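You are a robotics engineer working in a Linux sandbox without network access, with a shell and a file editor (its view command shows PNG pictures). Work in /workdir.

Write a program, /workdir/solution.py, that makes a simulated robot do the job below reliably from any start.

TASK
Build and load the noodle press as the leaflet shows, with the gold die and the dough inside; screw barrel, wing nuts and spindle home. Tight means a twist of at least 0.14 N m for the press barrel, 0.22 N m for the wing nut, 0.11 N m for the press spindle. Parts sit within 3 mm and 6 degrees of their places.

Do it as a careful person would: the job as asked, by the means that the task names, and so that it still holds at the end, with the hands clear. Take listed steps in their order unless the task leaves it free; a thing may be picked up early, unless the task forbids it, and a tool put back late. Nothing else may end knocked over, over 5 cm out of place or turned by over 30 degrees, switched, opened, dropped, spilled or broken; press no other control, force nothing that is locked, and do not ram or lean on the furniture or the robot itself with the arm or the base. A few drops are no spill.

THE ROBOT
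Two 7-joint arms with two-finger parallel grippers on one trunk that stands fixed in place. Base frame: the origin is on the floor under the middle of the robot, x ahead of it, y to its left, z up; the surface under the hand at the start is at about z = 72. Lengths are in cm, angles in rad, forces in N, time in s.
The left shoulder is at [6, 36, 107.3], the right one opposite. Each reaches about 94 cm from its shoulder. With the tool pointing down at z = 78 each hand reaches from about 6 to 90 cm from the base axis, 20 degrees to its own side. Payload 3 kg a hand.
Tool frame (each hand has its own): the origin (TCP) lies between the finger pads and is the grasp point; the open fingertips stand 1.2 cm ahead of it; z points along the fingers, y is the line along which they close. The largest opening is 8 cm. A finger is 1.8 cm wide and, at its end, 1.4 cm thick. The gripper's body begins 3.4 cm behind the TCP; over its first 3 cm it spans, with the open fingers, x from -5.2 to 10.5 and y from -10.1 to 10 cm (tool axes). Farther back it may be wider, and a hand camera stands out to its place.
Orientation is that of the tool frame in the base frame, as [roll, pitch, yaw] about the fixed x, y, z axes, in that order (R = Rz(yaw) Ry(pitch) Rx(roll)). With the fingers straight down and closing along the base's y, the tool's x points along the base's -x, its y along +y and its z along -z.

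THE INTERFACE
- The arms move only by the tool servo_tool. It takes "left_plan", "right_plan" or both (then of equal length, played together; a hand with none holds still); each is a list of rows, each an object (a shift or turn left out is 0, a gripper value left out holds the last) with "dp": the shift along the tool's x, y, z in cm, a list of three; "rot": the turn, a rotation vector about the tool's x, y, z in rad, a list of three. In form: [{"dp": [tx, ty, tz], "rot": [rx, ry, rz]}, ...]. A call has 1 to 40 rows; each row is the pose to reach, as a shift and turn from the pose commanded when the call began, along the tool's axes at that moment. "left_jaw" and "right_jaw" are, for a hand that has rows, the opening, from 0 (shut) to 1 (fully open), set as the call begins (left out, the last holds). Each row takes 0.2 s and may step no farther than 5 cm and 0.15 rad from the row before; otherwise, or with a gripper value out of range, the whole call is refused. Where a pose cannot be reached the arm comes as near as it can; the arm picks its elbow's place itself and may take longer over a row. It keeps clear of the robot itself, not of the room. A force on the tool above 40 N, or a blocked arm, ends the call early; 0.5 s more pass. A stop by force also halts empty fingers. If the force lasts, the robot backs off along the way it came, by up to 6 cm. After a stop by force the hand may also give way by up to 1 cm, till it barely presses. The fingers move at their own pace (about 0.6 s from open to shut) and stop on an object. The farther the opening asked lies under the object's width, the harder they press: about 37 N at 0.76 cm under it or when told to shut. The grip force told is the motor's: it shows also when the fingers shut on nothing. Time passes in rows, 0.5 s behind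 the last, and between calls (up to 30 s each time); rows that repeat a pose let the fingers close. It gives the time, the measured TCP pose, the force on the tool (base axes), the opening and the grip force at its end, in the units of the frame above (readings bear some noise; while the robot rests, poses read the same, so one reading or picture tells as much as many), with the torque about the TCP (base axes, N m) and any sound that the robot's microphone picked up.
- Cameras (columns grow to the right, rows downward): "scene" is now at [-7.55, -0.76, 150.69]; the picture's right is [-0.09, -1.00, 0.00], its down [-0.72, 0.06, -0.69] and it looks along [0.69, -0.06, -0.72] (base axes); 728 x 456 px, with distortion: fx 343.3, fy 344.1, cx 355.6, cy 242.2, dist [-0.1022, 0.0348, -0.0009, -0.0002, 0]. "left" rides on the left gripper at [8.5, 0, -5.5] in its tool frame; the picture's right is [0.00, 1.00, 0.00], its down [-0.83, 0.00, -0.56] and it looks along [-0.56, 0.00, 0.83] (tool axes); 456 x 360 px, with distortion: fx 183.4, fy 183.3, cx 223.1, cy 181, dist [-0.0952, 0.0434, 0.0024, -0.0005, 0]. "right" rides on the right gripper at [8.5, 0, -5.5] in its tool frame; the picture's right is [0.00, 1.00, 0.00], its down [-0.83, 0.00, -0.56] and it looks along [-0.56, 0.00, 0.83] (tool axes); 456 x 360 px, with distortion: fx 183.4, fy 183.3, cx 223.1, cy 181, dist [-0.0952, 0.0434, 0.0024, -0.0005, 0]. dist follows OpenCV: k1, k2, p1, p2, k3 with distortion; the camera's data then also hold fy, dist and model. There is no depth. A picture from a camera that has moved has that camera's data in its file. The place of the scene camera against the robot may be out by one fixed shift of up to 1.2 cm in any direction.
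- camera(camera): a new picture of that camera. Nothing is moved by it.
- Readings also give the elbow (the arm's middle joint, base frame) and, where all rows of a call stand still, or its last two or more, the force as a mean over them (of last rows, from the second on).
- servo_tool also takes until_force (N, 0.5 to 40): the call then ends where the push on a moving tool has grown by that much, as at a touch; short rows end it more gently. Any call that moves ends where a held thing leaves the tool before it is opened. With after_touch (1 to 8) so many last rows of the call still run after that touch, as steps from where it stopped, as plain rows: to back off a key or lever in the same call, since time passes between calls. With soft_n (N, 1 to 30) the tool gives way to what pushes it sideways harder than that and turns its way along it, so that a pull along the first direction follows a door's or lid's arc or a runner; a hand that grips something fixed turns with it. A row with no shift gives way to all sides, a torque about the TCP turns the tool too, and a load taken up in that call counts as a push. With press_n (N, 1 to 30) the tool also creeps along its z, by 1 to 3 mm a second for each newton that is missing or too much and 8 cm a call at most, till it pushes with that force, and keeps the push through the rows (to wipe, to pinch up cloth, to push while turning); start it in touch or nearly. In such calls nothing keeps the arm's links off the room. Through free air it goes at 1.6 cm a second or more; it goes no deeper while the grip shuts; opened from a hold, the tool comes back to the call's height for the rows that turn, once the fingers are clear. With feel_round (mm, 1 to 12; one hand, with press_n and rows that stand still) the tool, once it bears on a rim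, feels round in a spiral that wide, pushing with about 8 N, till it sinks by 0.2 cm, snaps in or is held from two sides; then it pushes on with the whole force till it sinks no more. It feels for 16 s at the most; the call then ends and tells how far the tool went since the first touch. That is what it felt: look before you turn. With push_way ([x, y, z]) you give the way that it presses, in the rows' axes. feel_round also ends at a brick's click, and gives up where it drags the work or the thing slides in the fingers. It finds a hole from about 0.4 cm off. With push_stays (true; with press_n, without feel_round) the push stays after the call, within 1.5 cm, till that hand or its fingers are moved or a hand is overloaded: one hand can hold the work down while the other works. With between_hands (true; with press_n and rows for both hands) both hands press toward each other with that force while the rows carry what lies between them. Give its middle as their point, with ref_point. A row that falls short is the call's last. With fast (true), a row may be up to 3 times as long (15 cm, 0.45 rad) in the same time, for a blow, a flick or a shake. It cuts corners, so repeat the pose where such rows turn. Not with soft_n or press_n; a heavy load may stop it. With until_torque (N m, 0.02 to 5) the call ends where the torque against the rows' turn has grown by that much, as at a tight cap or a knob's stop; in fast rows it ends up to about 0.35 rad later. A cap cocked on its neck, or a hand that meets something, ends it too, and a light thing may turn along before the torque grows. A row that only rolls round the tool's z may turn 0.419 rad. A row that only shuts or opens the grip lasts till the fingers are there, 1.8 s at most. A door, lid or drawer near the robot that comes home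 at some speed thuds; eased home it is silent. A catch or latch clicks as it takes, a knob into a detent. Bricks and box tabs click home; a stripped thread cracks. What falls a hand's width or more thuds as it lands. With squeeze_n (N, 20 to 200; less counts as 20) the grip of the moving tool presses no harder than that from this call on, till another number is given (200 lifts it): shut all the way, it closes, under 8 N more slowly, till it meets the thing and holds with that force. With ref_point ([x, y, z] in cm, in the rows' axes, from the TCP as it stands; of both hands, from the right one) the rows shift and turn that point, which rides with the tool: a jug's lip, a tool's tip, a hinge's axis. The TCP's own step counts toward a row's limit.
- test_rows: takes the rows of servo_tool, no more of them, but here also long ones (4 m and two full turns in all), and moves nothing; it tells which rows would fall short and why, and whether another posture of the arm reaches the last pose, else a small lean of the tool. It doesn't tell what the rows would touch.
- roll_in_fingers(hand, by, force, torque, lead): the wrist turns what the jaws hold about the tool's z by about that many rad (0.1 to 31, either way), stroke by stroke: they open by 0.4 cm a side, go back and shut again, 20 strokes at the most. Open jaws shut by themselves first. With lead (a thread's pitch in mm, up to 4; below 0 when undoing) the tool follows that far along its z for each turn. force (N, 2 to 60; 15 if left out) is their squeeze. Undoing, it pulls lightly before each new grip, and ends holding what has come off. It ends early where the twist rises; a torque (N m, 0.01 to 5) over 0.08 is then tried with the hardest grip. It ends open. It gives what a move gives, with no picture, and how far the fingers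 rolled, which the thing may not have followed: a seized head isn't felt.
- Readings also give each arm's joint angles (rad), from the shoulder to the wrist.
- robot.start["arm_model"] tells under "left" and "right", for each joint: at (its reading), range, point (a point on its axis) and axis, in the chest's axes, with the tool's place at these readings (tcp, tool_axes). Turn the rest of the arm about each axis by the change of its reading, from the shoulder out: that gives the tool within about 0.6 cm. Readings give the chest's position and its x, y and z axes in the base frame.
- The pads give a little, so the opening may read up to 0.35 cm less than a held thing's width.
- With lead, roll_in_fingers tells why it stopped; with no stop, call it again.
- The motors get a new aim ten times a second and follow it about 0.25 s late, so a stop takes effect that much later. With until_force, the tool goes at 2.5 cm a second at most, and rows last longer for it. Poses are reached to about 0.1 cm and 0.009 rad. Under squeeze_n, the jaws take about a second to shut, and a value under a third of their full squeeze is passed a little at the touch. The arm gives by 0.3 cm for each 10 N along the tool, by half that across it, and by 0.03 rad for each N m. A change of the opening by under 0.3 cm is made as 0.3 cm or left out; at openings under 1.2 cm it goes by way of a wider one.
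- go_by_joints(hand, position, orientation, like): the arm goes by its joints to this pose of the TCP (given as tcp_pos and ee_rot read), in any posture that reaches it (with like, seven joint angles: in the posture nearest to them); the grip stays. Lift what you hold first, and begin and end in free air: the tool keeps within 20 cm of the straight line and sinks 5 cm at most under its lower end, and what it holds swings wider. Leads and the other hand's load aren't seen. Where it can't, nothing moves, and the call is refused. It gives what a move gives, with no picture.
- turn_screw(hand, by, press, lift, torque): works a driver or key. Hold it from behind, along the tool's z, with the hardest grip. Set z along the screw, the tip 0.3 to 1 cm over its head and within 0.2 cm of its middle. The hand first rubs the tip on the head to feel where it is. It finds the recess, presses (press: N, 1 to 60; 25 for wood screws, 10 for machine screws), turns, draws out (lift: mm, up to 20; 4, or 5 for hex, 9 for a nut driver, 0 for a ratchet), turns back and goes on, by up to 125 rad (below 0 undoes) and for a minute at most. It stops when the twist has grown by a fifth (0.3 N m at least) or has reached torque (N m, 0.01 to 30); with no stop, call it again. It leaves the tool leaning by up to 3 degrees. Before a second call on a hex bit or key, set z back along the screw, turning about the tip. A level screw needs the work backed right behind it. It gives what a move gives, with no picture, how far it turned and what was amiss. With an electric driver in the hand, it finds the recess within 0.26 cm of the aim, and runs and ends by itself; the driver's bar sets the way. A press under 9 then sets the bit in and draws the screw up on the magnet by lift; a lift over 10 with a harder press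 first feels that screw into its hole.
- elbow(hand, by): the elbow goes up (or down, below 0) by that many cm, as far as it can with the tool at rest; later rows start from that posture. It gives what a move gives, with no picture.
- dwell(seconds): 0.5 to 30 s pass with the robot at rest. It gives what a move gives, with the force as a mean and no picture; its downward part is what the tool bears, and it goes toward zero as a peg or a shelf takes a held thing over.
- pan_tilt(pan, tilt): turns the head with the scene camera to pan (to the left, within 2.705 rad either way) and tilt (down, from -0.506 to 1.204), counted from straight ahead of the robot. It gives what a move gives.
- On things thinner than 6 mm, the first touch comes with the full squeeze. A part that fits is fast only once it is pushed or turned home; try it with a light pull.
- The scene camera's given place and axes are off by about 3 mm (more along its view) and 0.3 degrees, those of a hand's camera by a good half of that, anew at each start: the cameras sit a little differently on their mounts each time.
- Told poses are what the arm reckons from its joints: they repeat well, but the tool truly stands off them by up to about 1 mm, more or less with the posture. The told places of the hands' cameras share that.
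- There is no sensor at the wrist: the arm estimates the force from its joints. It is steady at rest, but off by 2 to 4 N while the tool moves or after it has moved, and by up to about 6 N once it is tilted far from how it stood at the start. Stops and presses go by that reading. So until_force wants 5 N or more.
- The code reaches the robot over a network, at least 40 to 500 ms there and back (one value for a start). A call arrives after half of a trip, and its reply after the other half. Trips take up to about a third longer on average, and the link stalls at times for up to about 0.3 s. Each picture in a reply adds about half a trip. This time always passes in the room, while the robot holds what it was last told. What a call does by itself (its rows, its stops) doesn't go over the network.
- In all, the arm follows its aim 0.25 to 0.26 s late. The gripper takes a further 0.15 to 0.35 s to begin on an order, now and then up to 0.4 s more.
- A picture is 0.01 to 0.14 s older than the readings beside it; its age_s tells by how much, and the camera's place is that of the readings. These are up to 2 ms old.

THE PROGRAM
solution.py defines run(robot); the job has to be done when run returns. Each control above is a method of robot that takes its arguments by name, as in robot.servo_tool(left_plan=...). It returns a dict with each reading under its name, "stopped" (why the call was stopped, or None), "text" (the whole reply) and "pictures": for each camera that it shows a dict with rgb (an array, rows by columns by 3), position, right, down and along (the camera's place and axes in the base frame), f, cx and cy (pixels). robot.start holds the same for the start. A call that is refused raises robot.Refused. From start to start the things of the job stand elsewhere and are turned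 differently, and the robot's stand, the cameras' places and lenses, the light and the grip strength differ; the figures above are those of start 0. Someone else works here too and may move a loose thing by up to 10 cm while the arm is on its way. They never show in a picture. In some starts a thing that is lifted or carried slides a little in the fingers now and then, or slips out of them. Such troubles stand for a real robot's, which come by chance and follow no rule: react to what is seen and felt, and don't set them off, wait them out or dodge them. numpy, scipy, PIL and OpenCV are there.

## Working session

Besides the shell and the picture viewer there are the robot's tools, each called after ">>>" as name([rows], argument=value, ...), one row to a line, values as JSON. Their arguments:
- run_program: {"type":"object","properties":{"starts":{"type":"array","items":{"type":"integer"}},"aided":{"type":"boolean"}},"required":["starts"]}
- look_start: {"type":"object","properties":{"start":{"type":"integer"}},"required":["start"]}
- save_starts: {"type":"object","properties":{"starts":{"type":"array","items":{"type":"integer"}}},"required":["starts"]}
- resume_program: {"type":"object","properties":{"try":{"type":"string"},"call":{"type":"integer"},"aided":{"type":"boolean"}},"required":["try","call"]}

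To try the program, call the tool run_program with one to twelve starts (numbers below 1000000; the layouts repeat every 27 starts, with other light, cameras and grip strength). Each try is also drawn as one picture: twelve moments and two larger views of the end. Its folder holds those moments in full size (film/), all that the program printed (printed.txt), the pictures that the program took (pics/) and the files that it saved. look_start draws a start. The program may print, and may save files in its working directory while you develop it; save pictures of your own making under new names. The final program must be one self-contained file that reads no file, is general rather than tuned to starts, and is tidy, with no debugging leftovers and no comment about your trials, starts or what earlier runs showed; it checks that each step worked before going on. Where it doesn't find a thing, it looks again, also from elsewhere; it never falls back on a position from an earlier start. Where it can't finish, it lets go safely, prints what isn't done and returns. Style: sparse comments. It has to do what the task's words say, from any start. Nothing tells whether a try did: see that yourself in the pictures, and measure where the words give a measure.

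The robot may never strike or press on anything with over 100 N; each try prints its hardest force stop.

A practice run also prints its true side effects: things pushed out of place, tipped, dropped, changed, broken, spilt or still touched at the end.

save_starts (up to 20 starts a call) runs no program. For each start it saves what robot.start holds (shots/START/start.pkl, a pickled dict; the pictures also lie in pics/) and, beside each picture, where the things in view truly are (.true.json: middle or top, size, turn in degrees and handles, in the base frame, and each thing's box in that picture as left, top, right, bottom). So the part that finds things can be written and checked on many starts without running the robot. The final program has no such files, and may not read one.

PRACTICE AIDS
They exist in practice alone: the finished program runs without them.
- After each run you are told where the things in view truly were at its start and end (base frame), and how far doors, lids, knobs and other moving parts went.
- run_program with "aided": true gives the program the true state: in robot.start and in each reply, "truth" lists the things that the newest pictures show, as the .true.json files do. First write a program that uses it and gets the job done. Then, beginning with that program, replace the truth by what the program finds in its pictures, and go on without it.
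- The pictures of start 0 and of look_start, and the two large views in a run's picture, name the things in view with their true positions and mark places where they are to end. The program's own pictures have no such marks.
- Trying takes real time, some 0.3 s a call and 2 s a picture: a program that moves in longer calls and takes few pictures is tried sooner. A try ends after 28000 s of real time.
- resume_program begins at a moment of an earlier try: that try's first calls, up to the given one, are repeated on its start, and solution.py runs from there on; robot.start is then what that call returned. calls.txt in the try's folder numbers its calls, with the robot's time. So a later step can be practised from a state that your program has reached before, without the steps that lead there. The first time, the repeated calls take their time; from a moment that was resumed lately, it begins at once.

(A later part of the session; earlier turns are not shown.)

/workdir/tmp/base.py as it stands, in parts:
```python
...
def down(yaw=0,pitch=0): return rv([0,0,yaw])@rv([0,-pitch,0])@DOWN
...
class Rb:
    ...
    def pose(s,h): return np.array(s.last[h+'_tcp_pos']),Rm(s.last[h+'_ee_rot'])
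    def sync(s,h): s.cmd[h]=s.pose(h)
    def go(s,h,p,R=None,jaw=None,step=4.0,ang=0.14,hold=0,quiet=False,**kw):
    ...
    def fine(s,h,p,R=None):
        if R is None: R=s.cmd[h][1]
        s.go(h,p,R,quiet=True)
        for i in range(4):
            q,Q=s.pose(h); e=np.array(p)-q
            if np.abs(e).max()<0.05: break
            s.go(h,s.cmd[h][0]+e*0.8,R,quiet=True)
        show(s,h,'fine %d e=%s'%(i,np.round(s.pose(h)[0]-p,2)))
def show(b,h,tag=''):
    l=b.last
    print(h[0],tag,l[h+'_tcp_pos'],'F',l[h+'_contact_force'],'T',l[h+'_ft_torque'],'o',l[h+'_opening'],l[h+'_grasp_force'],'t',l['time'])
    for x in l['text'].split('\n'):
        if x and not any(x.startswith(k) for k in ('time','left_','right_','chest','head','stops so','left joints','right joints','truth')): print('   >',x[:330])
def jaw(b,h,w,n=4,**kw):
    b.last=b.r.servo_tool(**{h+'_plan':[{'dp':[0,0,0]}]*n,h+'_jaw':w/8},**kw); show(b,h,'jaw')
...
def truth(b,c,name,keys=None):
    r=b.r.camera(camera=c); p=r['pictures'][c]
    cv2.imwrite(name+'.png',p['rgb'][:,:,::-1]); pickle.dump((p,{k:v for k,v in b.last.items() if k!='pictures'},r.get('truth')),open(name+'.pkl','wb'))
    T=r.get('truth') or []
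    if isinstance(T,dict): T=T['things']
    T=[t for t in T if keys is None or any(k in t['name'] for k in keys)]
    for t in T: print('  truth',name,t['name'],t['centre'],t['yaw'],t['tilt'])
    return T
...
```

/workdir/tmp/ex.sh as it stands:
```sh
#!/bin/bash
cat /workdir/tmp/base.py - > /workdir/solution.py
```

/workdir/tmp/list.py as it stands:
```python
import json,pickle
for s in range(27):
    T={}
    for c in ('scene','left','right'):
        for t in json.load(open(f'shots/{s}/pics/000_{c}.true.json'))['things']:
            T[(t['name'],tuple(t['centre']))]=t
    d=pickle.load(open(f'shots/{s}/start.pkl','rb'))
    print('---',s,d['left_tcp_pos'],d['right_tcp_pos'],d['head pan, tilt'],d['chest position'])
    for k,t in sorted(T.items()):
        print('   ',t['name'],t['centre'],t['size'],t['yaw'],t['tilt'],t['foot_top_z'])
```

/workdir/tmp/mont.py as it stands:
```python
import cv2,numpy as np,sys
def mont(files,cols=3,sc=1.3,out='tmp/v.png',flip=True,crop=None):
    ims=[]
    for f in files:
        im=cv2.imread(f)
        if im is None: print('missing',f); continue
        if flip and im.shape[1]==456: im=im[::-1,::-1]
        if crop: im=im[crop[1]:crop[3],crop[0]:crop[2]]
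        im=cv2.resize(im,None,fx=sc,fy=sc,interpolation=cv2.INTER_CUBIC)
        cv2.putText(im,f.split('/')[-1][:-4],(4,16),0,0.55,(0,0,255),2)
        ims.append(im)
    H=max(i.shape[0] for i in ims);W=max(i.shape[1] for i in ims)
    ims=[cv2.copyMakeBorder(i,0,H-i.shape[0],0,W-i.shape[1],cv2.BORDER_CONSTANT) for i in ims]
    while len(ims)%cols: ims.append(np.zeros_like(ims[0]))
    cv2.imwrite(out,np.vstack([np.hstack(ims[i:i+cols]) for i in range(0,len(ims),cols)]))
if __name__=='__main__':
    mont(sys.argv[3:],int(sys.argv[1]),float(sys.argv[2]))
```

```bash
cd /workdir; python3 tmp/list.py | head -150; cat shots/0/pics/000_scene.true.json | head -80
```

```text
--- 0 [57.51, 18.64, 104.2] [54.93, -26.15, 104.35] [-0.086, 0.803] [-0.0, -0.0, 107.3]
    noodle cup [61.1, 2.1, 74.4] [5.8, 5.5, 3.6] -32.0 0 [72.6, 76.2]
    noodle dough roll [86.0, -14.4, 74.2] [3.0, 2.9, 3.2] -19.0 0 [72.6, 75.8]
    noodle press kit board [73.0, 2.0, 73.7] [64.0, 30.0, 3.4] -90.0 0 [72.0, 75.4]
    piston [75.1, -12.4, 74.1] [3.2, 3.2, 3.0] 2.0 0 [72.6, 75.6]
    press barrel [66.0, -30.7, 75.4] [5.3, 5.3, 5.8] 126.0 13 [71.8, 79.0]
    press bridge [82.0, 23.5, 74.6] [17.6, 5.8, 1.6] -90.0 0 [73.8, 75.4]
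    press spindle [88.5, -29.5, 73.9] [4.5, 3.9, 6.3] 52.0 90 [72.0, 75.9]
    press stand [77.5, 2.0, 81.7] [20.0, 11.0, 18.3] -90.0 0 [72.6, 90.9]
    press yoke [73.0, 23.5, 74.4] [17.6, 3.0, 1.2] -90.0 0 [73.8, 75.0]
    ribbon die [64.0, 27.0, 73.1] [3.6, 3.6, 1.0] -90.0 0 [72.6, 73.6]
    round-hole die [87.2, 12.5, 73.1] [3.6, 3.6, 1.0] -177.0 0 [72.6, 73.6]
    wing nut [56.5, 16.1, 72.8] [3.8, 1.7, 2.1] 147.0 90 [72.0, 73.7]
    wing nut [64.9, 14.4, 73.4] [3.8, 1.7, 2.1] -23.0 90 [72.6, 74.3]
--- 1 [59.97, 16.42, 106.88] [45.64, -29.31, 103.9] [-0.063, 0.787] [0.01, 0.0, 107.28]
    noodle cup [59.2, -29.9, 74.4] [5.8, 5.5, 3.6] 147.0 0 [72.6, 76.2]
    noodle dough roll [56.1, -14.4, 73.6] [3.0, 2.9, 3.2] -68.0 0 [72.0, 75.2]
    noodle press kit board [73.0, -3.0, 73.7] [64.0, 30.0, 3.4] -90.0 0 [72.0, 75.4]
    piston [58.8, -8.0, 74.1] [3.2, 3.2, 3.0] -18.0 0 [72.6, 75.6]
    press barrel [86.7, -35.8, 75.3] [5.3, 5.3, 5.8] 136.0 9 [71.9, 78.7]
    press bridge [82.0, 18.5, 74.6] [17.6, 5.8, 1.6] -90.0 0 [73.8, 75.4]
    press spindle [72.4, -33.4, 74.5] [4.5, 3.9, 6.3] 154.0 90 [72.6, 76.5]
    press stand [77.5, -3.0, 81.7] [20.0, 11.0, 18.3] -90.0 0 [72.6, 90.9]
    press yoke [64.4, 17.5, 73.8] [17.6, 3.0, 1.2] -130.0 6 [72.6, 75.1]
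    ribbon die [63.2, 22.8, 73.1] [3.6, 3.6, 1.0] -92.0 0 [72.6, 73.6]
    round-hole die [66.6, 6.4, 73.1] [3.6, 3.6, 1.0] 66.0 0 [72.6, 73.6]
    wing nut [68.1, -7.5, 73.4] [3.8, 1.7, 2.1] -172.0 90 [72.6, 74.3]
    wing nut [88.9, 6.3, 72.8] [3.8, 1.7, 2.1] -2.0 90 [71.4, 74.2]
--- 2 [52.63, 12.47, 100.55] [50.05, -28.63, 103.49] [-0.075, 0.778] [-0.02, -0.02, 107.31]
    noodle cup [85.4, -34.6, 74.4] [5.8, 5.5, 3.6] 100.0 0 [72.6, 76.2]
    noodle dough roll [56.6, -29.9, 73.9] [3.0, 2.9, 3.2] -96.0 16 [71.9, 75.9]
    noodle press kit board [73.0, -3.0, 73.7] [64.0, 30.0, 3.4] -90.0 0 [72.0, 75.4]
    piston [57.1, -16.5, 73.9] [3.2, 3.2, 3.0] 149.0 18 [71.8, 76.0]
    press barrel [74.5, -31.8, 75.5] [5.3, 5.3, 5.8] -108.0 0 [72.6, 78.4]
    press bridge [64.5, 14.8, 74.4] [17.6, 5.8, 1.6] -97.0 0 [73.6, 75.2]
    press spindle [91.2, -16.2, 73.4] [4.5, 3.9, 6.3] -34.0 73 [69.7, 77.1]
    press stand [77.5, -3.0, 81.7] [20.0, 11.0, 18.3] -90.0 0 [72.6, 90.9]
    press yoke [80.0, 17.7, 74.4] [17.6, 3.0, 1.2] -92.0 0 [73.8, 75.0]
    ribbon die [64.0, 22.0, 73.1] [3.6, 3.6, 1.0] -90.0 0 [72.6, 73.6]
    round-hole die [64.0, 14.0, 73.1] [3.6, 3.6, 1.0] -90.0 0 [72.6, 73.6]
    wing nut [63.3, -1.1, 73.4] [3.8, 1.7, 2.1] -176.0 90 [72.6, 74.3]
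    wing nut [86.9, -9.3, 73.4] [3.8, 1.7, 2.1] -165.0 90 [72.6, 74.3]
--- 3 [40.78, 5.05, 105.68] [47.88, -29.86, 102.55] [-0.124, 0.803] [0.02, -0.01, 107.32]
    noodle cup [68.5, -26.1, 74.4] [5.8, 5.5, 3.6] -170.0 0 [72.6, 76.2]
    noodle dough roll [85.4, -38.6, 73.6] [3.0, 2.9, 3.2] 91.0 0 [72.0, 75.2]
    piston [61.0, -35.9, 73.9] [3.2, 3.2, 3.0] 118.0 19 [71.8, 76.0]
    press barrel [56.3, -27.2, 75.3] [5.3, 5.3, 5.8] -116.0 9 [71.9, 78.7]
    press bridge [82.0, 18.5, 74.6] [17.6, 5.8, 1.6] -90.0 0 [73.8, 75.4]
    press spindle [61.4, -12.0, 74.5] [4.5, 3.9, 6.3] -150.0 90 [72.6, 76.5]
    press yoke [67.1, 14.5, 73.7] [17.6, 3.0, 1.2] 35.0 21 [72.6, 74.8]
    ribbon die [64.0, 22.0, 73.1] [3.6, 3.6, 1.0] -90.0 0 [72.6, 73.6]
    round-hole die [64.6, 16.5, 73.1] [3.6, 3.6, 1.0] -89.0 0 [72.6, 73.6]
    wing nut [62.3, -4.4, 73.4] [3.8, 1.7, 2.1] 21.0 90 [72.6, 74.3]
    wing nut [68.0, -11.3, 73.4] [3.8, 1.7, 2.1] 108.0 90 [72.6, 74.3]
--- 4 [48.22, 5.16, 98.47] [50.15, -28.02, 103.24] [-0.188, 0.787] [-0.01, -0.01, 107.32]
    noodle cup [70.8, -41.3, 74.2] [5.8, 5.5, 3.6] -74.0 10 [71.8, 76.6]
    noodle dough roll [73.1, -31.5, 74.2] [3.0, 2.9, 3.2] 106.0 0 [72.6, 75.8]
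    noodle press kit board [73.0, -8.0, 73.7] [64.0, 30.0, 3.4] -90.0 0 [72.0, 75.4]
    piston [56.9, -26.1, 73.8] [3.2, 3.2, 3.0] 178.0 16 [71.9, 75.7]
    press barrel [89.0, -11.6, 75.4] [5.3, 5.3, 5.8] 101.0 12 [71.9, 78.8]
    press bridge [82.0, 13.5, 74.6] [17.6, 5.8, 1.6] -90.0 0 [73.8, 75.4]
    press spindle [61.8, -8.7, 74.5] [4.5, 3.9, 6.3] -58.0 90 [72.6, 76.5]
    press stand [77.5, -8.0, 81.7] [20.0, 11.0, 18.3] -90.0 0 [72.6, 90.9]
    press yoke [65.8, 5.4, 73.2] [17.6, 3.0, 1.2] -87.0 0 [72.6, 73.8]
    ribbon die [64.0, 17.0, 73.1] [3.6, 3.6, 1.0] -90.0 0 [72.6, 73.6]
    round-hole die [62.4, 0.1, 73.1] [3.6, 3.6, 1.0] 101.0 0 [72.6, 73.6]
    wing nut [59.9, -16.1, 73.4] [3.8, 1.7, 2.1] -155.0 90 [72.6, 74.3]
    wing nut [87.3, -4.2, 73.4] [3.8, 1.7, 2.1] 174.0 90 [72.6, 74.3]
--- 5 [51.01, 19.99, 97.64] [50.26, -22.26, 106.2] [-0.01, 0.791] [0.01, 0.01, 107.3]
    noodle cup [88.7, -12.7, 74.3] [5.8, 5.5, 3.6] 14.0 12 [71.8, 76.8]
    noodle dough roll [60.7, -10.9, 74.2] [3.0, 2.9, 3.2] 42.0 0 [72.6, 75.8]
    noodle press kit board [73.0, -8.0, 73.7] [64.0, 30.0, 3.4] -90.0 0 [72.0, 75.4]
    piston [69.0, -23.5, 74.1] [3.2, 3.2, 3.0] 93.0 0 [72.6, 75.6]
    press barrel [59.7, -1.4, 75.5] [5.3, 5.3, 5.8] -128.0 0 [72.6, 78.4]
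    press bridge [82.0, 13.5, 74.6] [17.6, 5.8, 1.6] -90.0 0 [73.8, 75.4]
    press spindle [84.8, -45.1, 73.9] [4.5, 3.9, 6.3] -65.0 90 [72.0, 75.9]
    press stand [77.5, -8.0, 81.7] [20.0, 11.0, 18.3] -90.0 0 [72.6, 90.9]
    press yoke [63.2, 10.2, 73.7] [17.6, 3.0, 1.2] -19.0 6 [72.2, 75.2]
    ribbon die [64.0, 17.0, 73.1] [3.6, 3.6, 1.0] -90.0 0 [72.6, 73.6]
    round-hole die [87.3, 13.6, 73.1] [3.6, 3.6, 1.0] 145.0 0 [72.6, 73.6]
    wing nut [66.6, -0.2, 73.4] [3.8, 1.7, 2.1] 65.0 90 [72.6, 74.3]
    wing nut [76.1, 14.7, 73.4] [3.8, 1.7, 2.1] 86.0 90 [72.6, 74.3]
--- 6 [53.83, 13.55, 103.81] [58.28, -38.44, 104.34] [-0.129, 0.798] [0.01, 0.0, 107.3]
    noodle cup [66.7, -18.4, 74.4] [5.8, 5.5, 3.6] 114.0 0 [72.6, 76.2]
    noodle dough roll [64.6, -38.9, 73.6] [3.0, 2.9, 3.2] -96.0 0 [72.0, 75.2]
    noodle press kit board [73.0, -3.0, 73.7] [64.0, 30.0, 3.4] -90.0 0 [72.0, 75.4]
    piston [74.7, -29.7, 74.1] [3.2, 3.2, 3.0] -58.0 0 [72.6, 75.6]
    press barrel [75.5, -18.2, 75.5] [5.3, 5.3, 5.8] -142.0 0 [72.6, 78.4]
    press bridge [82.0, 18.5, 74.6] [17.6, 5.8, 1.6] -90.0 0 [73.8, 75.4]
    press spindle [85.5, -24.4, 74.5] [4.5, 3.9, 6.3] -155.0 90 [72.6, 76.5]
    press stand [77.5, -3.0, 81.7] [20.0, 11.0, 18.3] -90.0 0 [72.6, 90.9]
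    press yoke [64.2, 15.6, 73.8] [17.6, 3.0, 1.2] -180.0 6 [72.3, 75.3]
    ribbon die [64.0, 22.0, 73.1] [3.6, 3.6, 1.0] -90.0 0 [72.6, 73.6]
    round-hole die [68.6, 11.6, 73.1] [3.6, 3.6, 1.0] -84.0 0 [72.6, 73.6]
    wing nut [59.2, -36.3, 72.8] [3.8, 1.7, 2.1] -173.0 90 [72.0, 73.7]
    wing nut [64.0, 5.9, 73.4] [3.8, 1.7, 2.1] 12.0 90 [72.6, 74.3]
--- 7 [47.98, 7.06, 102.36] [56.44, -29.91, 102.85] [-0.134, 0.782] [-0.0, -0.01, 107.3]
    noodle cup [63.5, -40.7, 74.3] [5.8, 5.5, 3.6] 12.0 12 [71.8, 76.8]
    noodle dough roll [58.5, -31.3, 74.2] [3.0, 2.9, 3.2] -34.0 0 [72.6, 75.8]
    noodle press kit board [73.0, -8.0, 73.7] [64.0, 30.0, 3.4] -90.0 0 [72.0, 75.4]
    piston [56.6, -19.7, 73.8] [3.2, 3.2, 3.0] -100.0 14 [71.9, 75.7]
    press barrel [84.8, -24.1, 75.5] [5.3, 5.3, 5.8] 6.0 0 [72.6, 78.4]
    press bridge [82.0, 13.5, 74.6] [17.6, 5.8, 1.6] -90.0 0 [73.8, 75.4]
    press spindle [75.6, -37.4, 74.5] [4.5, 3.9, 6.3] 77.0 90 [72.6, 76.5]
    press stand [77.5, -8.0, 81.7] [20.0, 11.0, 18.3] -90.0 0 [72.6, 90.9]
    press yoke [65.3, 4.1, 73.2] [17.6, 3.0, 1.2] 101.0 0 [72.6, 73.8]
    ribbon die [64.0, 17.0, 73.1] [3.6, 3.6, 1.0] -90.0 0 [72.6, 73.6]
    round-hole die [62.7, -3.7, 73.1] [3.6, 3.6, 1.0] 148.0 0 [72.6, 73.6]
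    wing nut [56.5, 8.1, 72.8] [3.8, 1.7, 2.1] 170.0 90 [72.0, 73.7]
    wing nut [89.7, -9.3, 72.8] [3.8, 1.7, 2.1] -167.0 90 [72.0, 73.7]
--- 8 [61.09, 13.48, 104.7] [42.25, -30.08, 107.33] [0.138, 0.567] [-0.01, -0.0, 107.3]
    noodle cup [70.0, -26.5, 74.4] [5.8, 5.5, 3.6] 54.0 0 [72.6, 76.2]
    noodle dough roll [85.0, -35.5, 73.6] [3.0, 2.9, 3.2] -170.0 0 [72.0, 75.2]
    noodle press kit board [73.0, 2.0, 73.7] [64.0, 30.0, 3.4] -90.0 0 [72.0, 75.4]
    piston [62.4, -12.1, 74.1] [3.2, 3.2, 3.0] -114.0 0 [72.6, 75.6]
    press barrel [61.0, -24.6, 75.5] [5.3, 5.3, 5.8] -76.0 0 [72.6, 78.4]
    press bridge [82.0, 23.5, 74.6] [17.6, 5.8, 1.6] -90.0 0 [73.8, 75.4]
    press spindle [85.4, -14.9, 74.5] [4.5, 3.9, 6.3] -117.0 90 [72.6, 76.5]
    press stand [77.5, 2.0, 81.7] [20.0, 11.0, 18.3] -90.0 0 [72.6, 90.9]
    press yoke [89.7, 13.7, 72.9] [17.6, 3.0, 1.2] 84.0 8 [72.0, 73.9]
    ribbon die [64.0, 27.0, 73.1] [3.6, 3.6, 1.0] -90.0 0 [72.6, 73.6]
    round-hole die [73.2, 21.8, 73.1] [3.6, 3.6, 1.0] 156.0 0 [72.6, 73.6]
    wing nut [69.6, 1.1, 73.4] [3.8, 1.7, 2.1] -90.0 90 [72.6, 74.3]
    wing nut [74.6, -15.8, 73.4] [3.8, 1.7, 2.1] -3.0 90 [72.6, 74.3]
--- 9 [52.57, 10.02, 99.54] [54.61, -34.24, 105.9] [-0.155, 0.782] [-0.0, 0.01, 107.31]
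    noodle cup [60.3, -9.6, 74.4] [5.8, 5.5, 3.6] -107.0 0 [72.6, 76.2]
    noodle dough roll [58.4, -31.0, 74.2] [3.0, 2.9, 3.2] 105.0 0 [72.6, 75.8]
    noodle press kit board [73.0, -3.0, 73.7] [64.0, 30.0, 3.4] -90.0 0 [72.0, 75.4]
    piston [67.7, -13.9, 74.1] [3.2, 3.2, 3.0] 123.0 0 [72.6, 75.6]
    press barrel [89.4, -34.1, 75.2] [5.3, 5.3, 5.8] -178.0 8 [71.9, 78.6]
    press bridge [83.0, 17.1, 74.6] [17.6, 5.8, 1.6] 148.0 0 [73.8, 75.4]
    press spindle [79.9, -38.2, 73.9] [4.5, 3.9, 6.3] 16.0 90 [72.0, 75.9]
    press stand [77.5, -3.0, 81.7] [20.0, 11.0, 18.3] -90.0 0 [72.6, 90.9]
    press yoke [65.4, 16.1, 73.9] [17.6, 3.0, 1.2] 89.0 4 [72.6, 75.1]
    ribbon die [64.0, 22.0, 73.1] [3.6, 3.6, 1.0] -90.0 0 [72.6, 73.6]
    round-hole die [68.7, 12.0, 73.1] [3.6, 3.6, 1.0] -113.0 0 [72.6, 73.6]
    wing nut [71.4, 18.5, 73.4] [3.8, 1.7, 2.1] 82.0 90 [72.6, 74.3]
    wing nut [72.3, -31.1, 73.4] [3.8, 1.7, 2.1] 49.0 90 [72.6, 74.3]
--- 10 [57.27, 11.02, 100.19] [43.31, -28.02, 103.28] [-0.15, 0.764] [0.0, -0.01, 107.32]
    noodle cup [60.8, -28.8, 74.4] [5.8, 5.5, 3.6] -52.0 0 [72.6, 76.2]
    noodle dough roll [60.6, -10.0, 74.2] [3.0, 2.9, 3.2] 176.0 0 [72.6, 75.8]
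    noodle press kit board [73.0, -3.0, 73.7] [64.0, 30.0, 3.4] -90.0 0 [72.0, 75.4]
    piston [68.8, -34.5, 74.1] [3.2, 3.2, 3.0] 101.0 0 [72.6, 75.6]
    press barrel [89.9, -32.8, 75.2] [5.3, 5.3, 5.8] 19.0 8 [71.9, 78.6]
    press bridge [82.0, 18.5, 74.6] [17.6, 5.8, 1.6] -90.0 0 [73.8, 75.4]
    press spindle [76.5, -30.0, 74.5] [4.5, 3.9, 6.3] 163.0 90 [72.6, 76.5]
    press stand [77.5, -3.0, 81.7] [20.0, 11.0, 18.3] -90.0 0 [72.6, 90.9]
    press yoke [69.1, 16.6, 74.3] [17.6, 3.0, 1.2] -35.0 1 [73.6, 75.1]
    ribbon die [64.0, 22.0, 73.1] [3.6, 3.6, 1.0] -90.0 0 [72.6, 73.6]
    round-hole die [67.9, -0.1, 73.1] [3.6, 3.6, 1.0] -175.0 0 [72.6, 73.6]
{"time_s": 0.0, "things": [{"name": "press bridge", "centre": [82.0, 23.5, 74.6], "size": [17.6, 5.8, 1.6], "yaw": -90.0, "tilt": 0, "foot_top_z": [73.8, 75.4], "box": [235, 206, 289, 223]}, {"name": "round-hole die", "centre": [87.2, 12.5, 73.1], "size": [3.6, 3.6, 1.0], "yaw": -177.0, "tilt": 0, "foot_top_z": [72.6, 73.6], "box": [291, 201, 301, 210]}, {"name": "noodle cup", "centre": [61.1, 2.1, 74.4], "size": [5.8, 5.5, 3.6], "yaw": -32.0, "tilt": 0, "foot_top_z": [72.6, 76.2], "box": [317, 245, 336, 267]}, {"name": "noodle dough roll", "centre": [86.0, -14.4, 74.2], "size": [3.0, 2.9, 3.2], "yaw": -19.0, "tilt": 0, "foot_top_z": [72.6, 75.8], "box": [368, 195, 377, 206]}, {"name": "piston", "centre": [75.1, -12.4, 74.1], "size": [3.2, 3.2, 3.0], "yaw": 2.0, "tilt": 0, "foot_top_z": [72.6, 75.6], "box": [365, 217, 375, 229]}, {"name": "press yoke", "centre": [73.0, 23.5, 74.4], "size": [17.6, 3.0, 1.2], "yaw": -90.0, "tilt": 0, "foot_top_z": [73.8, 75.0], "box": [231, 227, 287, 239]}, {"name": "press barrel", "centre": [66.0, -30.7, 75.4], "size": [5.3, 5.3, 5.8], "yaw": 126.0, "tilt": 13, "foot_top_z": [71.8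, 79.0], "box": [421, 225, 441, 249]}, {"name": "wing nut", "centre": [64.9, 14.4, 73.4], "size": [3.8, 1.7, 2.1], "yaw": -23.0, "tilt": 90, "foot_top_z": [72.6, 74.3], "box": [282, 247, 292, 257]}, {"name": "wing nut", "centre": [56.5, 16.1, 72.8], "size": [3.8, 1.7, 2.1], "yaw": 147.0, "tilt": 90, "foot_top_z": [72.0, 73.7], "box": [273, 269, 284, 280]}, {"name": "press spindle", "centre": [88.5, -29.5, 73.9], "size": [4.5, 3.9, 6.3], "yaw": 52.0, "tilt": 90, "foot_top_z": [72.0, 75.9], "box": [408, 185, 421, 201]}, {"name": "ribbon die", "centre": [64.0, 27.0, 73.1], "size": [3.6, 3.6, 1.0], "yaw": -90.0, "tilt": 0, "foot_top_z": [72.6, 73.6], "box": [239, 252, 252, 262]}, {"name": "press stand", "centre": [77.5, 2.0, 81.7], "size": [20.0, 11.0, 18.3], "yaw": -90.0, "tilt": 0, "foot_top_z": [72.6, 90.9], "box": [295, 177, 357, 237]}, {"name": "noodle press kit board", "centre": [73.0, 2.0, 73.7], "size": [64.0, 30.0, 3.4], "yaw": -90.0, "tilt": 0, "foot_top_z": [72.0, 75.4], "box": [220, 198, 433, 276]}]}Traceback (most recent call last):
  File "/workdir/tmp/list.py", line 10, in <module>
    print('   ',t['name'],t['centre'],t['size'],t['yaw'],t['tilt'],t['foot_top_z'])
    ~~~~~^^^^^^^^^^^^^^^^^^^^^^^^^^^^^^^^^^^^^^^^^^^^^^^^^^^^^^^^^^^^^^^^^^^^^^^^^^
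BrokenPipeError: [Errno 32] Broken pipe
```

View /workdir/start0/pics/000_scene.png

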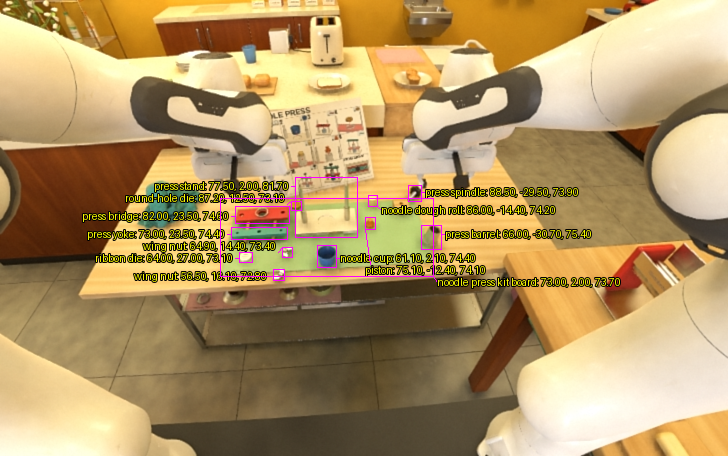

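```bash
cd /workdir; ls runs/015_start43 runs/004_start0 runs/005_start0; tail -30 runs/015_start43/printed.txt; tail -5 runs/015_start43/calls.txt; python3 tmp/list.py | awk '/^--- 16/,/^--- 17/'
```

```text
runs/004_start0:
barrel.pkl
barrel.png
barrel2.pkl
barrel2.png
bridge.pkl
bridge.png
bridge2.pkl
bridge2.png
calls.txt
cup.pkl
cup.png
cup2.pkl
cup2.png
film
film.png
leaf0.pkl
leaf0.png
leaf1.pkl
leaf1.png
leaf2.pkl
leaf2.png
leaf3.pkl
leaf3.png
leaf4.pkl
leaf4.png
leaf5.pkl
leaf5.png
nutA.pkl
nutA.png
nutA2.pkl
nutA2.png
nutB.pkl
nutB.png
nutB2.pkl
nutB2.png
pics
piston.pkl
piston.png
post.pkl
post.png
printed.txt
solution.py
spindle.pkl
spindle.png
spindle2.pkl
spindle2.png
stand.pkl
stand.png
stand2.pkl
stand2.png
yoke.pkl
yoke.png

runs/005_start0:
calls.txt
film
film.png
hand0.pkl
hand0.png
hand1.pkl
hand1.png
hand2.pkl
hand2.png
hand3.pkl
hand3.png
hand4.pkl
hand4.png
hand5.pkl
hand5.png
hand6.pkl
hand6.png
hand7.pkl
hand7.png
pics
post1.pkl
post1.png
post2.pkl
post2.png
post3.pkl
post3.png
printed.txt
shut.pkl
shut.png
solution.py
third.pkl
third.png

runs/015_start43:
calls.txt
film
film.png
pics
printed.txt
s0.pkl
s0.png
s1.pkl
s1.png
s2.pkl
s2.png
s3.pkl
s3.png
s9.pkl
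s9.png
solution.py
r jaw [77.52, -7.97, 85.91] F [0.0, -1.0, -0.8] T [0.15, 0.06, -0.18] o 4.04 24.7 t 177.3
r turn yaw 1.877 [77.48, -8.02, 85.89] F [-2.2, -1.8, 3.9] T [0.27, 0.11, -0.12] o 4.04 24.8 t 179.4
r turn yaw 1.259 [77.47, -8.03, 85.87] F [-4.2, -3.2, 3.4] T [0.32, 0.15, -0.05] o 4.04 25.0 t 181.4
r turn yaw 0.641 [77.52, -8.0, 85.85] F [-6.0, -0.5, 6.9] T [0.06, -0.04, -0.17] o 4.04 25.6 t 183.6
  truth s1 press bridge [77.6, -8.0, 80.0] -90.0 1
  truth s1 press barrel [77.6, -8.0, 83.5] -30.0 1
r jaw [77.5, -8.01, 85.85] F [-0.5, 1.8, 0.0] T [-0.13, -0.2, -0.16] o 5.04 0.0 t 186.0
r fine 2 e=[0.03 0.01 0.01] [77.53, -7.99, 85.86] F [-1.3, -1.3, -0.5] T [-0.01, -0.2, -0.05] o 5.04 0.0 t 191.8
r jaw [77.54, -7.93, 85.84] F [0.2, -0.9, -1.0] T [0.03, 0.08, -0.22] o 4.04 24.7 t 193.4
r turn yaw 1.877 [77.53, -7.96, 85.81] F [-1.3, -1.3, 5.0] T [-0.04, 0.03, -0.11] o 4.04 25.1 t 195.8
r turn yaw 1.261 [77.49, -7.96, 85.79] F [-2.6, -3.5, 5.5] T [0.14, 0.49, -0.2] o 4.04 24.5 t 197.8
r turn yaw 0.639 [77.49, -7.94, 85.77] F [-5.8, -3.0, 4.3] T [0.31, 0.14, -0.21] o 4.04 24.6 t 200.6
  truth s2 press bridge [77.6, -8.0, 80.0] -90.0 0
  truth s2 press barrel [77.6, -8.0, 83.5] -137.0 0
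r jaw [77.49, -7.94, 85.78] F [-0.7, -0.5, -1.4] T [0.04, -0.06, -0.2] o 5.04 0.0 t 203.0
r fine 1 e=[ 0.01 -0.04 -0.03] [77.51, -8.04, 85.75] F [-0.9, -1.7, -1.2] T [0.34, -0.14, -0.23] o 5.04 0.1 t 208.1
r jaw [77.5, -8.03, 85.77] F [0.0, -0.3, -1.4] T [0.11, -0.04, -0.16] o 3.98 25.2 t 209.9
r turn yaw 1.880 [77.47, -8.08, 85.75] F [-4.3, -3.4, 5.5] T [0.05, 0.48, -0.1] o 3.98 25.5 t 211.9
r turn yaw 1.260 [77.42, -8.09, 85.73] F [-6.2, -4.4, 6.3] T [0.1, 0.34, -0.19] o 3.98 24.9 t 213.9
r turn yaw 0.641 [77.4, -8.01, 85.73] F [-4.5, -2.3, 4.7] T [0.23, 0.34, -0.22] o 3.98 24.6 t 216.3
  truth s3 press bridge [77.6, -8.0, 80.0] -90.0 0
  truth s3 press barrel [77.6, -8.0, 83.4] 114.0 0
r turn yaw 0.622 [77.4, -8.01, 85.73] F [-5.0, -1.9, 4.9] T [0.21, 0.35, -0.14] o 3.98 25.1 t 217.3
r turn yaw 0.604 [77.4, -8.0, 85.73] F [-5.5, -4.1, 4.5] T [0.33, 0.15, -0.18] o 3.98 24.5 t 218.1
r turn yaw 0.580 [77.4, -8.0, 85.73] F [-4.8, -3.4, 4.1] T [0.41, 0.31, -0.06] o 3.98 24.6 t 218.9
r turn yaw 0.562 [77.4, -8.0, 85.73] F [-5.2, -3.1, 4.7] T [0.53, 0.31, 0.04] o 3.98 24.7 t 219.7
r turn yaw 0.539 [77.4, -7.99, 85.72] F [-4.4, -2.8, 2.2] T [0.57, 0.44, -0.01] o 3.98 25.3 t 220.5
r turn yaw 0.523 [77.41, -7.99, 85.72] F [-5.7, -2.0, 4.1] T [0.49, 0.16, 0.01] o 3.98 24.7 t 221.3
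  truth s9 press bridge [77.6, -8.0, 80.0] -90.0 0
  truth s9 press barrel [77.6, -8.0, 83.4] 107.0 0
141 218.9 s servo_tool
142 219.7 s servo_tool
143 220.5 s servo_tool
144 221.3 s servo_tool
145 221.4 s camera
--- 16 [66.48, 11.6, 101.0] [48.97, -38.99, 99.2] [-0.127, 0.77] [-0.02, 0.0, 107.31]
    noodle cup [64.8, -37.9, 74.4] [5.8, 5.5, 3.6] -3.0 0 [72.6, 76.2]
    noodle dough roll [67.9, -16.2, 74.2] [3.0, 2.9, 3.2] 104.0 0 [72.6, 75.8]
    noodle press kit board [73.0, -8.0, 73.7] [64.0, 30.0, 3.4] -90.0 0 [72.0, 75.4]
    piston [74.8, -32.7, 74.1] [3.2, 3.2, 3.0] -163.0 0 [72.6, 75.6]
    press barrel [80.1, -39.4, 75.5] [5.3, 5.3, 5.8] -177.0 0 [72.6, 78.4]
    press bridge [82.0, 13.5, 74.6] [17.6, 5.8, 1.6] -90.0 0 [73.8, 75.4]
    press spindle [88.8, -43.4, 73.9] [4.5, 3.9, 6.3] 33.0 90 [72.0, 75.9]
    press stand [77.5, -8.0, 81.7] [20.0, 11.0, 18.3] -90.0 0 [72.6, 90.9]
    press yoke [73.0, 13.5, 74.4] [17.6, 3.0, 1.2] -90.0 0 [73.8, 75.0]
    ribbon die [64.0, 17.0, 73.1] [3.6, 3.6, 1.0] -90.0 0 [72.6, 73.6]
    round-hole die [64.0, 9.0, 73.1] [3.6, 3.6, 1.0] -90.0 0 [72.6, 73.6]
    wing nut [69.3, -23.4, 73.4] [3.8, 1.7, 2.1] 53.0 90 [72.6, 74.3]
    wing nut [69.3, 7.1, 73.4] [3.8, 1.7, 2.1] -88.0 90 [72.6, 74.3]
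--- 17 [47.92, 7.59, 104.18] [38.81, -37.68, 107.15] [-0.079, 0.789] [0.01, 0.0, 107.28]
```

```bash
cd /workdir; python3 tmp/mont.py 3 1.3 runs/004_start0/{nutA,nutA2,nutB,spindle,spindle2,yoke}.png; cp tmp/v.png tmp/v1.png; python3 tmp/mont.py 3 1.3 runs/004_start0/leaf{0,1,2,3,4,5}.png
```

```text
(no output)
```

View /workdir/tmp/v1.png

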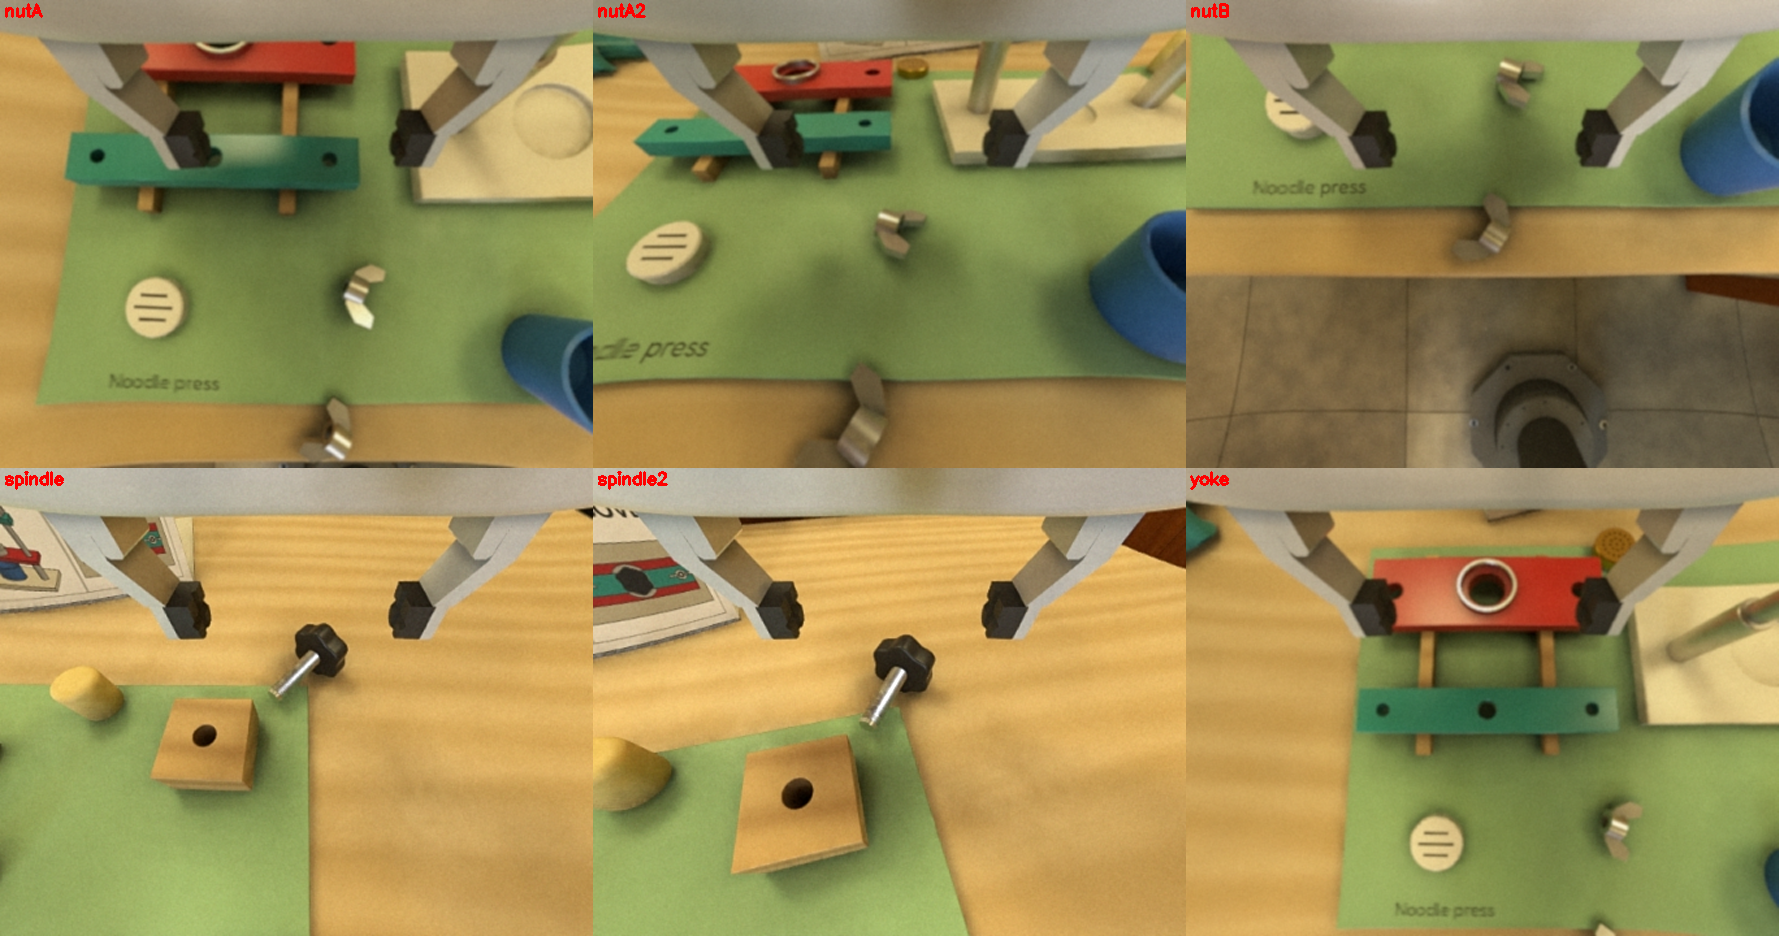

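View /workdir/tmp/v.png

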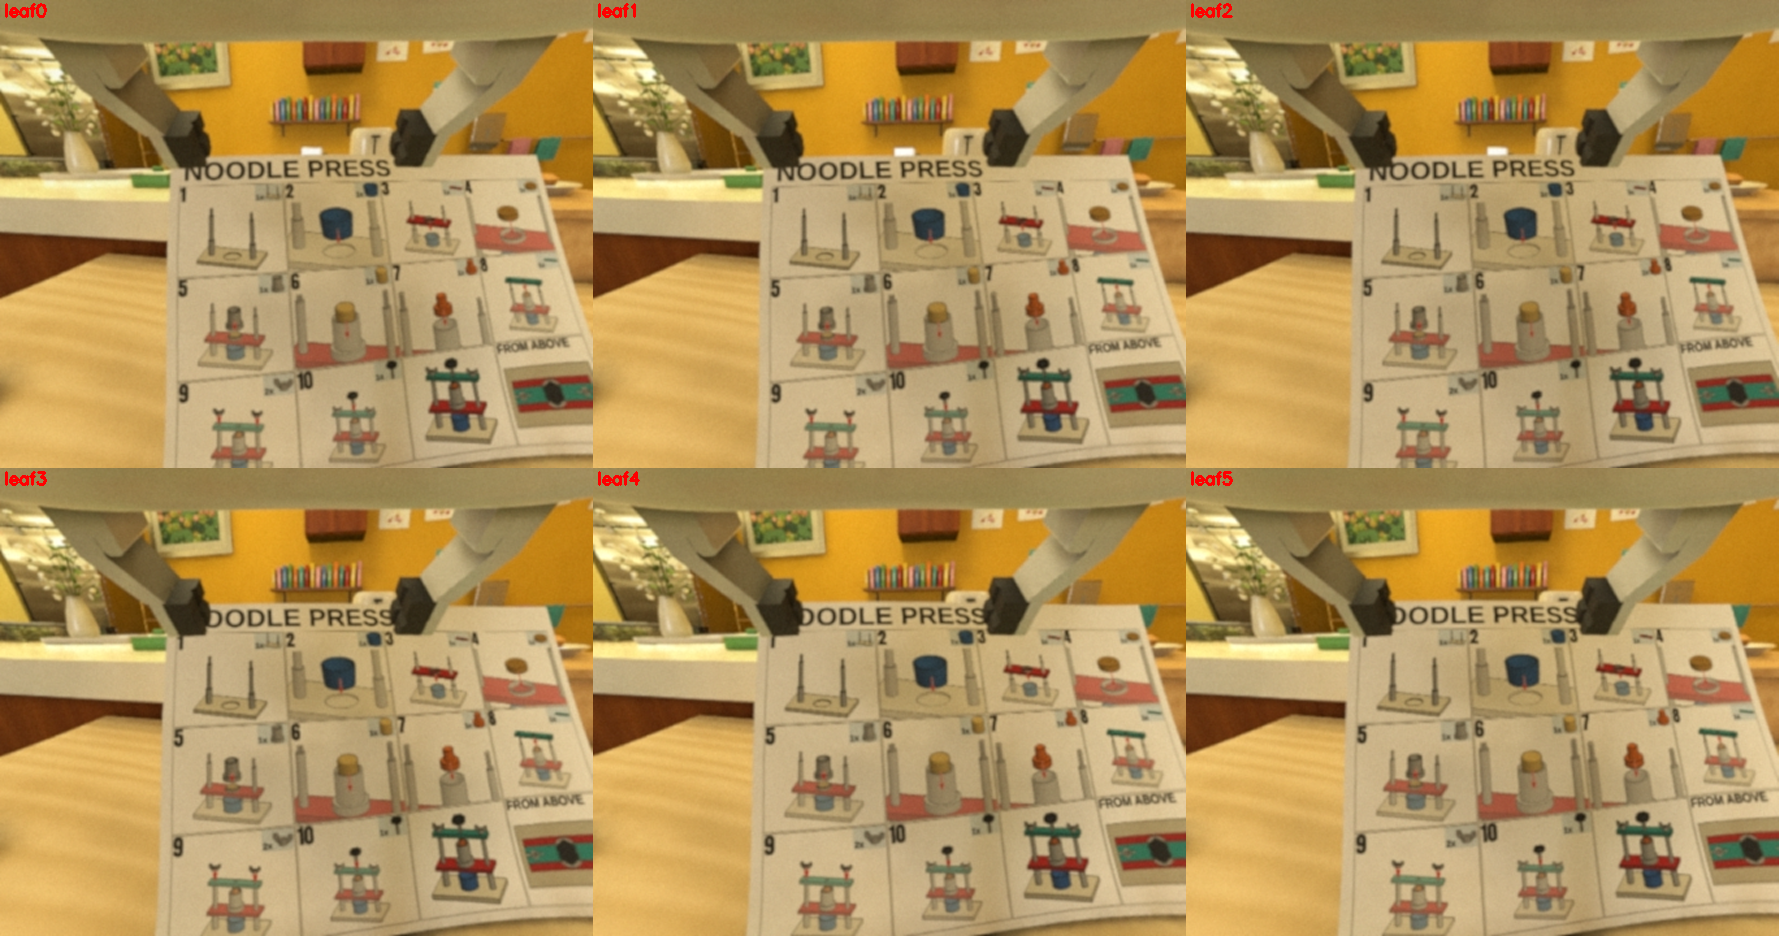

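```bash
cd /workdir; cat >> tmp/base.py <<'E'
def turn(b,h,a,step=0.1,dz=0,**kw):
    n=int(np.ceil(abs(a)/step))
    rows=[{'rot':[0,0,a*k/n],'dp':[0,0,dz*k/n]} for k in range(1,n+1)]
    b.last=b.r.servo_tool(**{h+'_plan':rows},**kw); b.sync(h)
    show(b,h,'turn yaw %.3f'%((b.last[h+'_ee_rot'][2]+2*np.pi)%(2*np.pi)-np.pi))
E
tmp/ex.sh <<'E'
def run(robot):
    b=Rb(robot); h='right'; L='left'
    for k in range(8):
        jaw(b,h,5.0); z=b.pose(h)[0][2]
        b.go(h,[77.6,-8,z],down(2.5),quiet=True); b.fine(h,[77.6,-8,z]); jaw(b,h,0)
        turn(b,h,1.86,dz=0.06,until_torque=0.4)
        truth(b,h,'s%d'%k,['barrel','bridge'])
        if b.last['stopped']: break
    for j in range(6):
        turn(b,h,0.02)
    truth(b,h,'s9',['barrel','bridge'])
E
```

```text
(no output)
```

>>> resume_program(try="015_start43", call=145, aided=true)

```text
start 43: the program ran to its end; ended at 325 s after 60 calls; force stops 0; side effects: noodle barrel is still touched; picture: runs/016_start43/film.png
truly, at the start (base frame, cm): press bridge middle [82.0, 13.5, 74.6], turned -90.0 degrees; round-hole die middle [64.0, 9.0, 73.1], turned -90.0 degrees; noodle cup middle [64.8, -37.9, 74.4], turned -3.0 degrees; noodle dough roll middle [67.9, -16.2, 74.2], turned 104.0 degrees; piston middle [74.8, -32.7, 74.1], turned -163.0 degrees; press yoke middle [73.0, 13.5, 74.4], turned -90.0 degrees; press barrel middle [80.1, -39.4, 75.5], turned -177.0 degrees; wing nut middle [69.3, 7.1, 73.4], turned -88.0 degrees; wing nut middle [69.3, -23.4, 73.4], turned 53.0 degrees; press spindle middle [88.8, -43.4, 73.9], turned 33.0 degrees; ribbon die middle [64.0, 17.0, 73.1], turned -90.0 degrees; noodle press kit board middle [73.0, -8.0, 73.7], turned -90.0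 degrees; press stand middle [77.5, -8.0, 81.7], turned -90.0 degrees
truly, at the end (base frame, cm): press bridge middle [77.6, -7.9, 80.0], turned -91.0 degrees; noodle cup middle [77.7, -8.0, 75.4], turned -3.0 degrees; noodle dough roll middle [67.9, -16.2, 74.2], turned 104.0 degrees; piston middle [74.8, -32.7, 74.1], turned -163.0 degrees; press yoke middle [73.0, 13.5, 74.4], turned -90.0 degrees; press barrel middle [77.6, -7.9, 83.1], turned -178.0 degrees; wing nut middle [69.3, 7.4, 73.4], turned -88.0 degrees; wing nut middle [69.5, -23.1, 73.4], turned 53.0 degrees; press spindle middle [88.8, -43.4, 73.9], turned 33.0 degrees; press stand middle [77.6, -8.0, 81.7], turned -90.0 degrees; noodle press kit board middle [73.0, -8.0, 73.7], turned -90.0 degrees; noodle press leaflet middle [105.9, -5.2, 85.3], turned -82.0 degrees; ribbon die middle [64.0, 17.0, 73.1], turned -90.0 degrees
4, -7.96, 85.56] F [-4.7, -1.9, -1.2] T [0.36, 0.02, -0.1] o 4.08 24.9 t 280.1
  truth s3 press bridge [77.7, -8.0, 80.0] -90.0 1
  truth s3 press barrel [77.6, -8.0, 83.3] 38.0 1
r jaw [77.54, -7.99, 85.52] F [0.3, -2.8, -1.0] T [0.34, -0.07, -0.16] o 4.98 0.1 t 281.9
r fine 3 e=[ 0.04 -0.01  0.04] [77.64, -8.01, 85.56] F [-0.6, -0.5, -1.4] T [0.08, -0.05, -0.03] o 4.98 0.0 t 288.6
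r jaw [77.65, -7.97, 85.57] F [-0.1, -0.1, -1.2] T [0.04, 0.06, -0.12] o 3.96 24.8 t 290.4
r turn yaw 0.639 [77.53, -7.99, 85.5] F [-1.6, -2.3, -1.3] T [0.43, 0.26, -0.04] o 3.96 25.1 t 295.2
  truth s4 press bridge [77.7, -8.0, 80.0] -90.0 0
  truth s4 press barrel [77.7, -8.0, 83.2] -69.0 0
r jaw [77.62, -7.99, 85.5] F [-0.3, -2.0, -2.3] T [0.28, 0.06, -0.16] o 5.04 0.0 t 297.2
r fine 2 e=[ 0.03 -0.01  0.04] [77.63, -8.01, 85.54] F [0.4, -2.5, -2.5] T [-0.06, -0.01, -0.04] o 5.04 0.1 t 303.1
r jaw [77.63, -7.97, 85.54] F [0.9, -0.7, -1.0] T [-0.14, -0.04, -0.13] o 4.08 24.8 t 304.9
r turn yaw 0.645 [77.51, -7.97, 85.49] F [-3.7, -1.8, -0.5] T [0.32, 0.13, 0.05] o 4.08 24.5 t 309.7
  truth s5 press bridge [77.7, -8.0, 80.0] -90.0 0
  truth s5 press barrel [77.7, -8.0, 83.2] -176.0 0
r jaw [77.6, -7.97, 85.5] F [-1.6, -1.2, -0.5] T [0.2, -0.16, -0.26] o 4.96 0.0 t 311.7
r fine 1 e=[-0.01  0.04  0.02] [77.59, -7.96, 85.52] F [-0.9, -1.0, -2.0] T [0.2, -0.04, -0.18] o 4.96 0.0 t 316.7
r jaw [77.6, -7.95, 85.53] F [-0.2, -1.0, -2.2] T [0.14, -0.03, -0.14] o 4.0 24.8 t 318.5
r turn yaw 2.365 [77.57, -7.94, 85.53] F [-0.4, -0.1, 0.0] T [-0.09, -0.19, -0.38] o 3.98 25.3 t 319.7
   > stopped in row 3 (right hand): the torque grew by the amount asked; the commanded pose is now the measured one
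  truth s6 press bridge [77.6, -8.0, 80.0] -89.0 0
  truth s6 press barrel [77.6, -8.0, 83.1] -177.0 0
r turn yaw 2.351 [77.54, -7.88, 85.52] F [0.4, -1.8, -0.4] T [0.11, 0.02, -0.17] o 3.98 24.7 t 320.6
r turn yaw 2.343 [77.56, -7.89, 85.52] F [0.4, -3.3, -0.9] T [0.29, 0.06, 0.49] o 3.98 25.4 t 321.5
r turn yaw 2.327 [77.55, -7.87, 85.52] F [0.2, -2.7, -1.1] T [0.31, 0.1, 0.42] o 4.0 24.5 t 322.3
r turn yaw 2.306 [77.55, -7.86, 85.52] F [-1.1, -0.3, -0.3] T [0.17, -0.16, 0.6] o 4.02 25.9 t 323.1
r turn yaw 2.280 [77.52, -7.83, 85.52] F [-1.4, -1.1, -2.4] T [0.2, -0.11, 0.41] o 4.04 25.0 t 323.9
r turn yaw 2.257 [77.54, -7.86, 85.52] F [1.0, -0.8, -1.6] T [0.07, 0.06, 0.22] o 4.04 25.2 t 324.7
  truth s9 press bridge [77.6, -7.9, 80.0] -91.0 0
  truth s9 press barrel [77.6, -7.9, 83.1] -178.0 0
```

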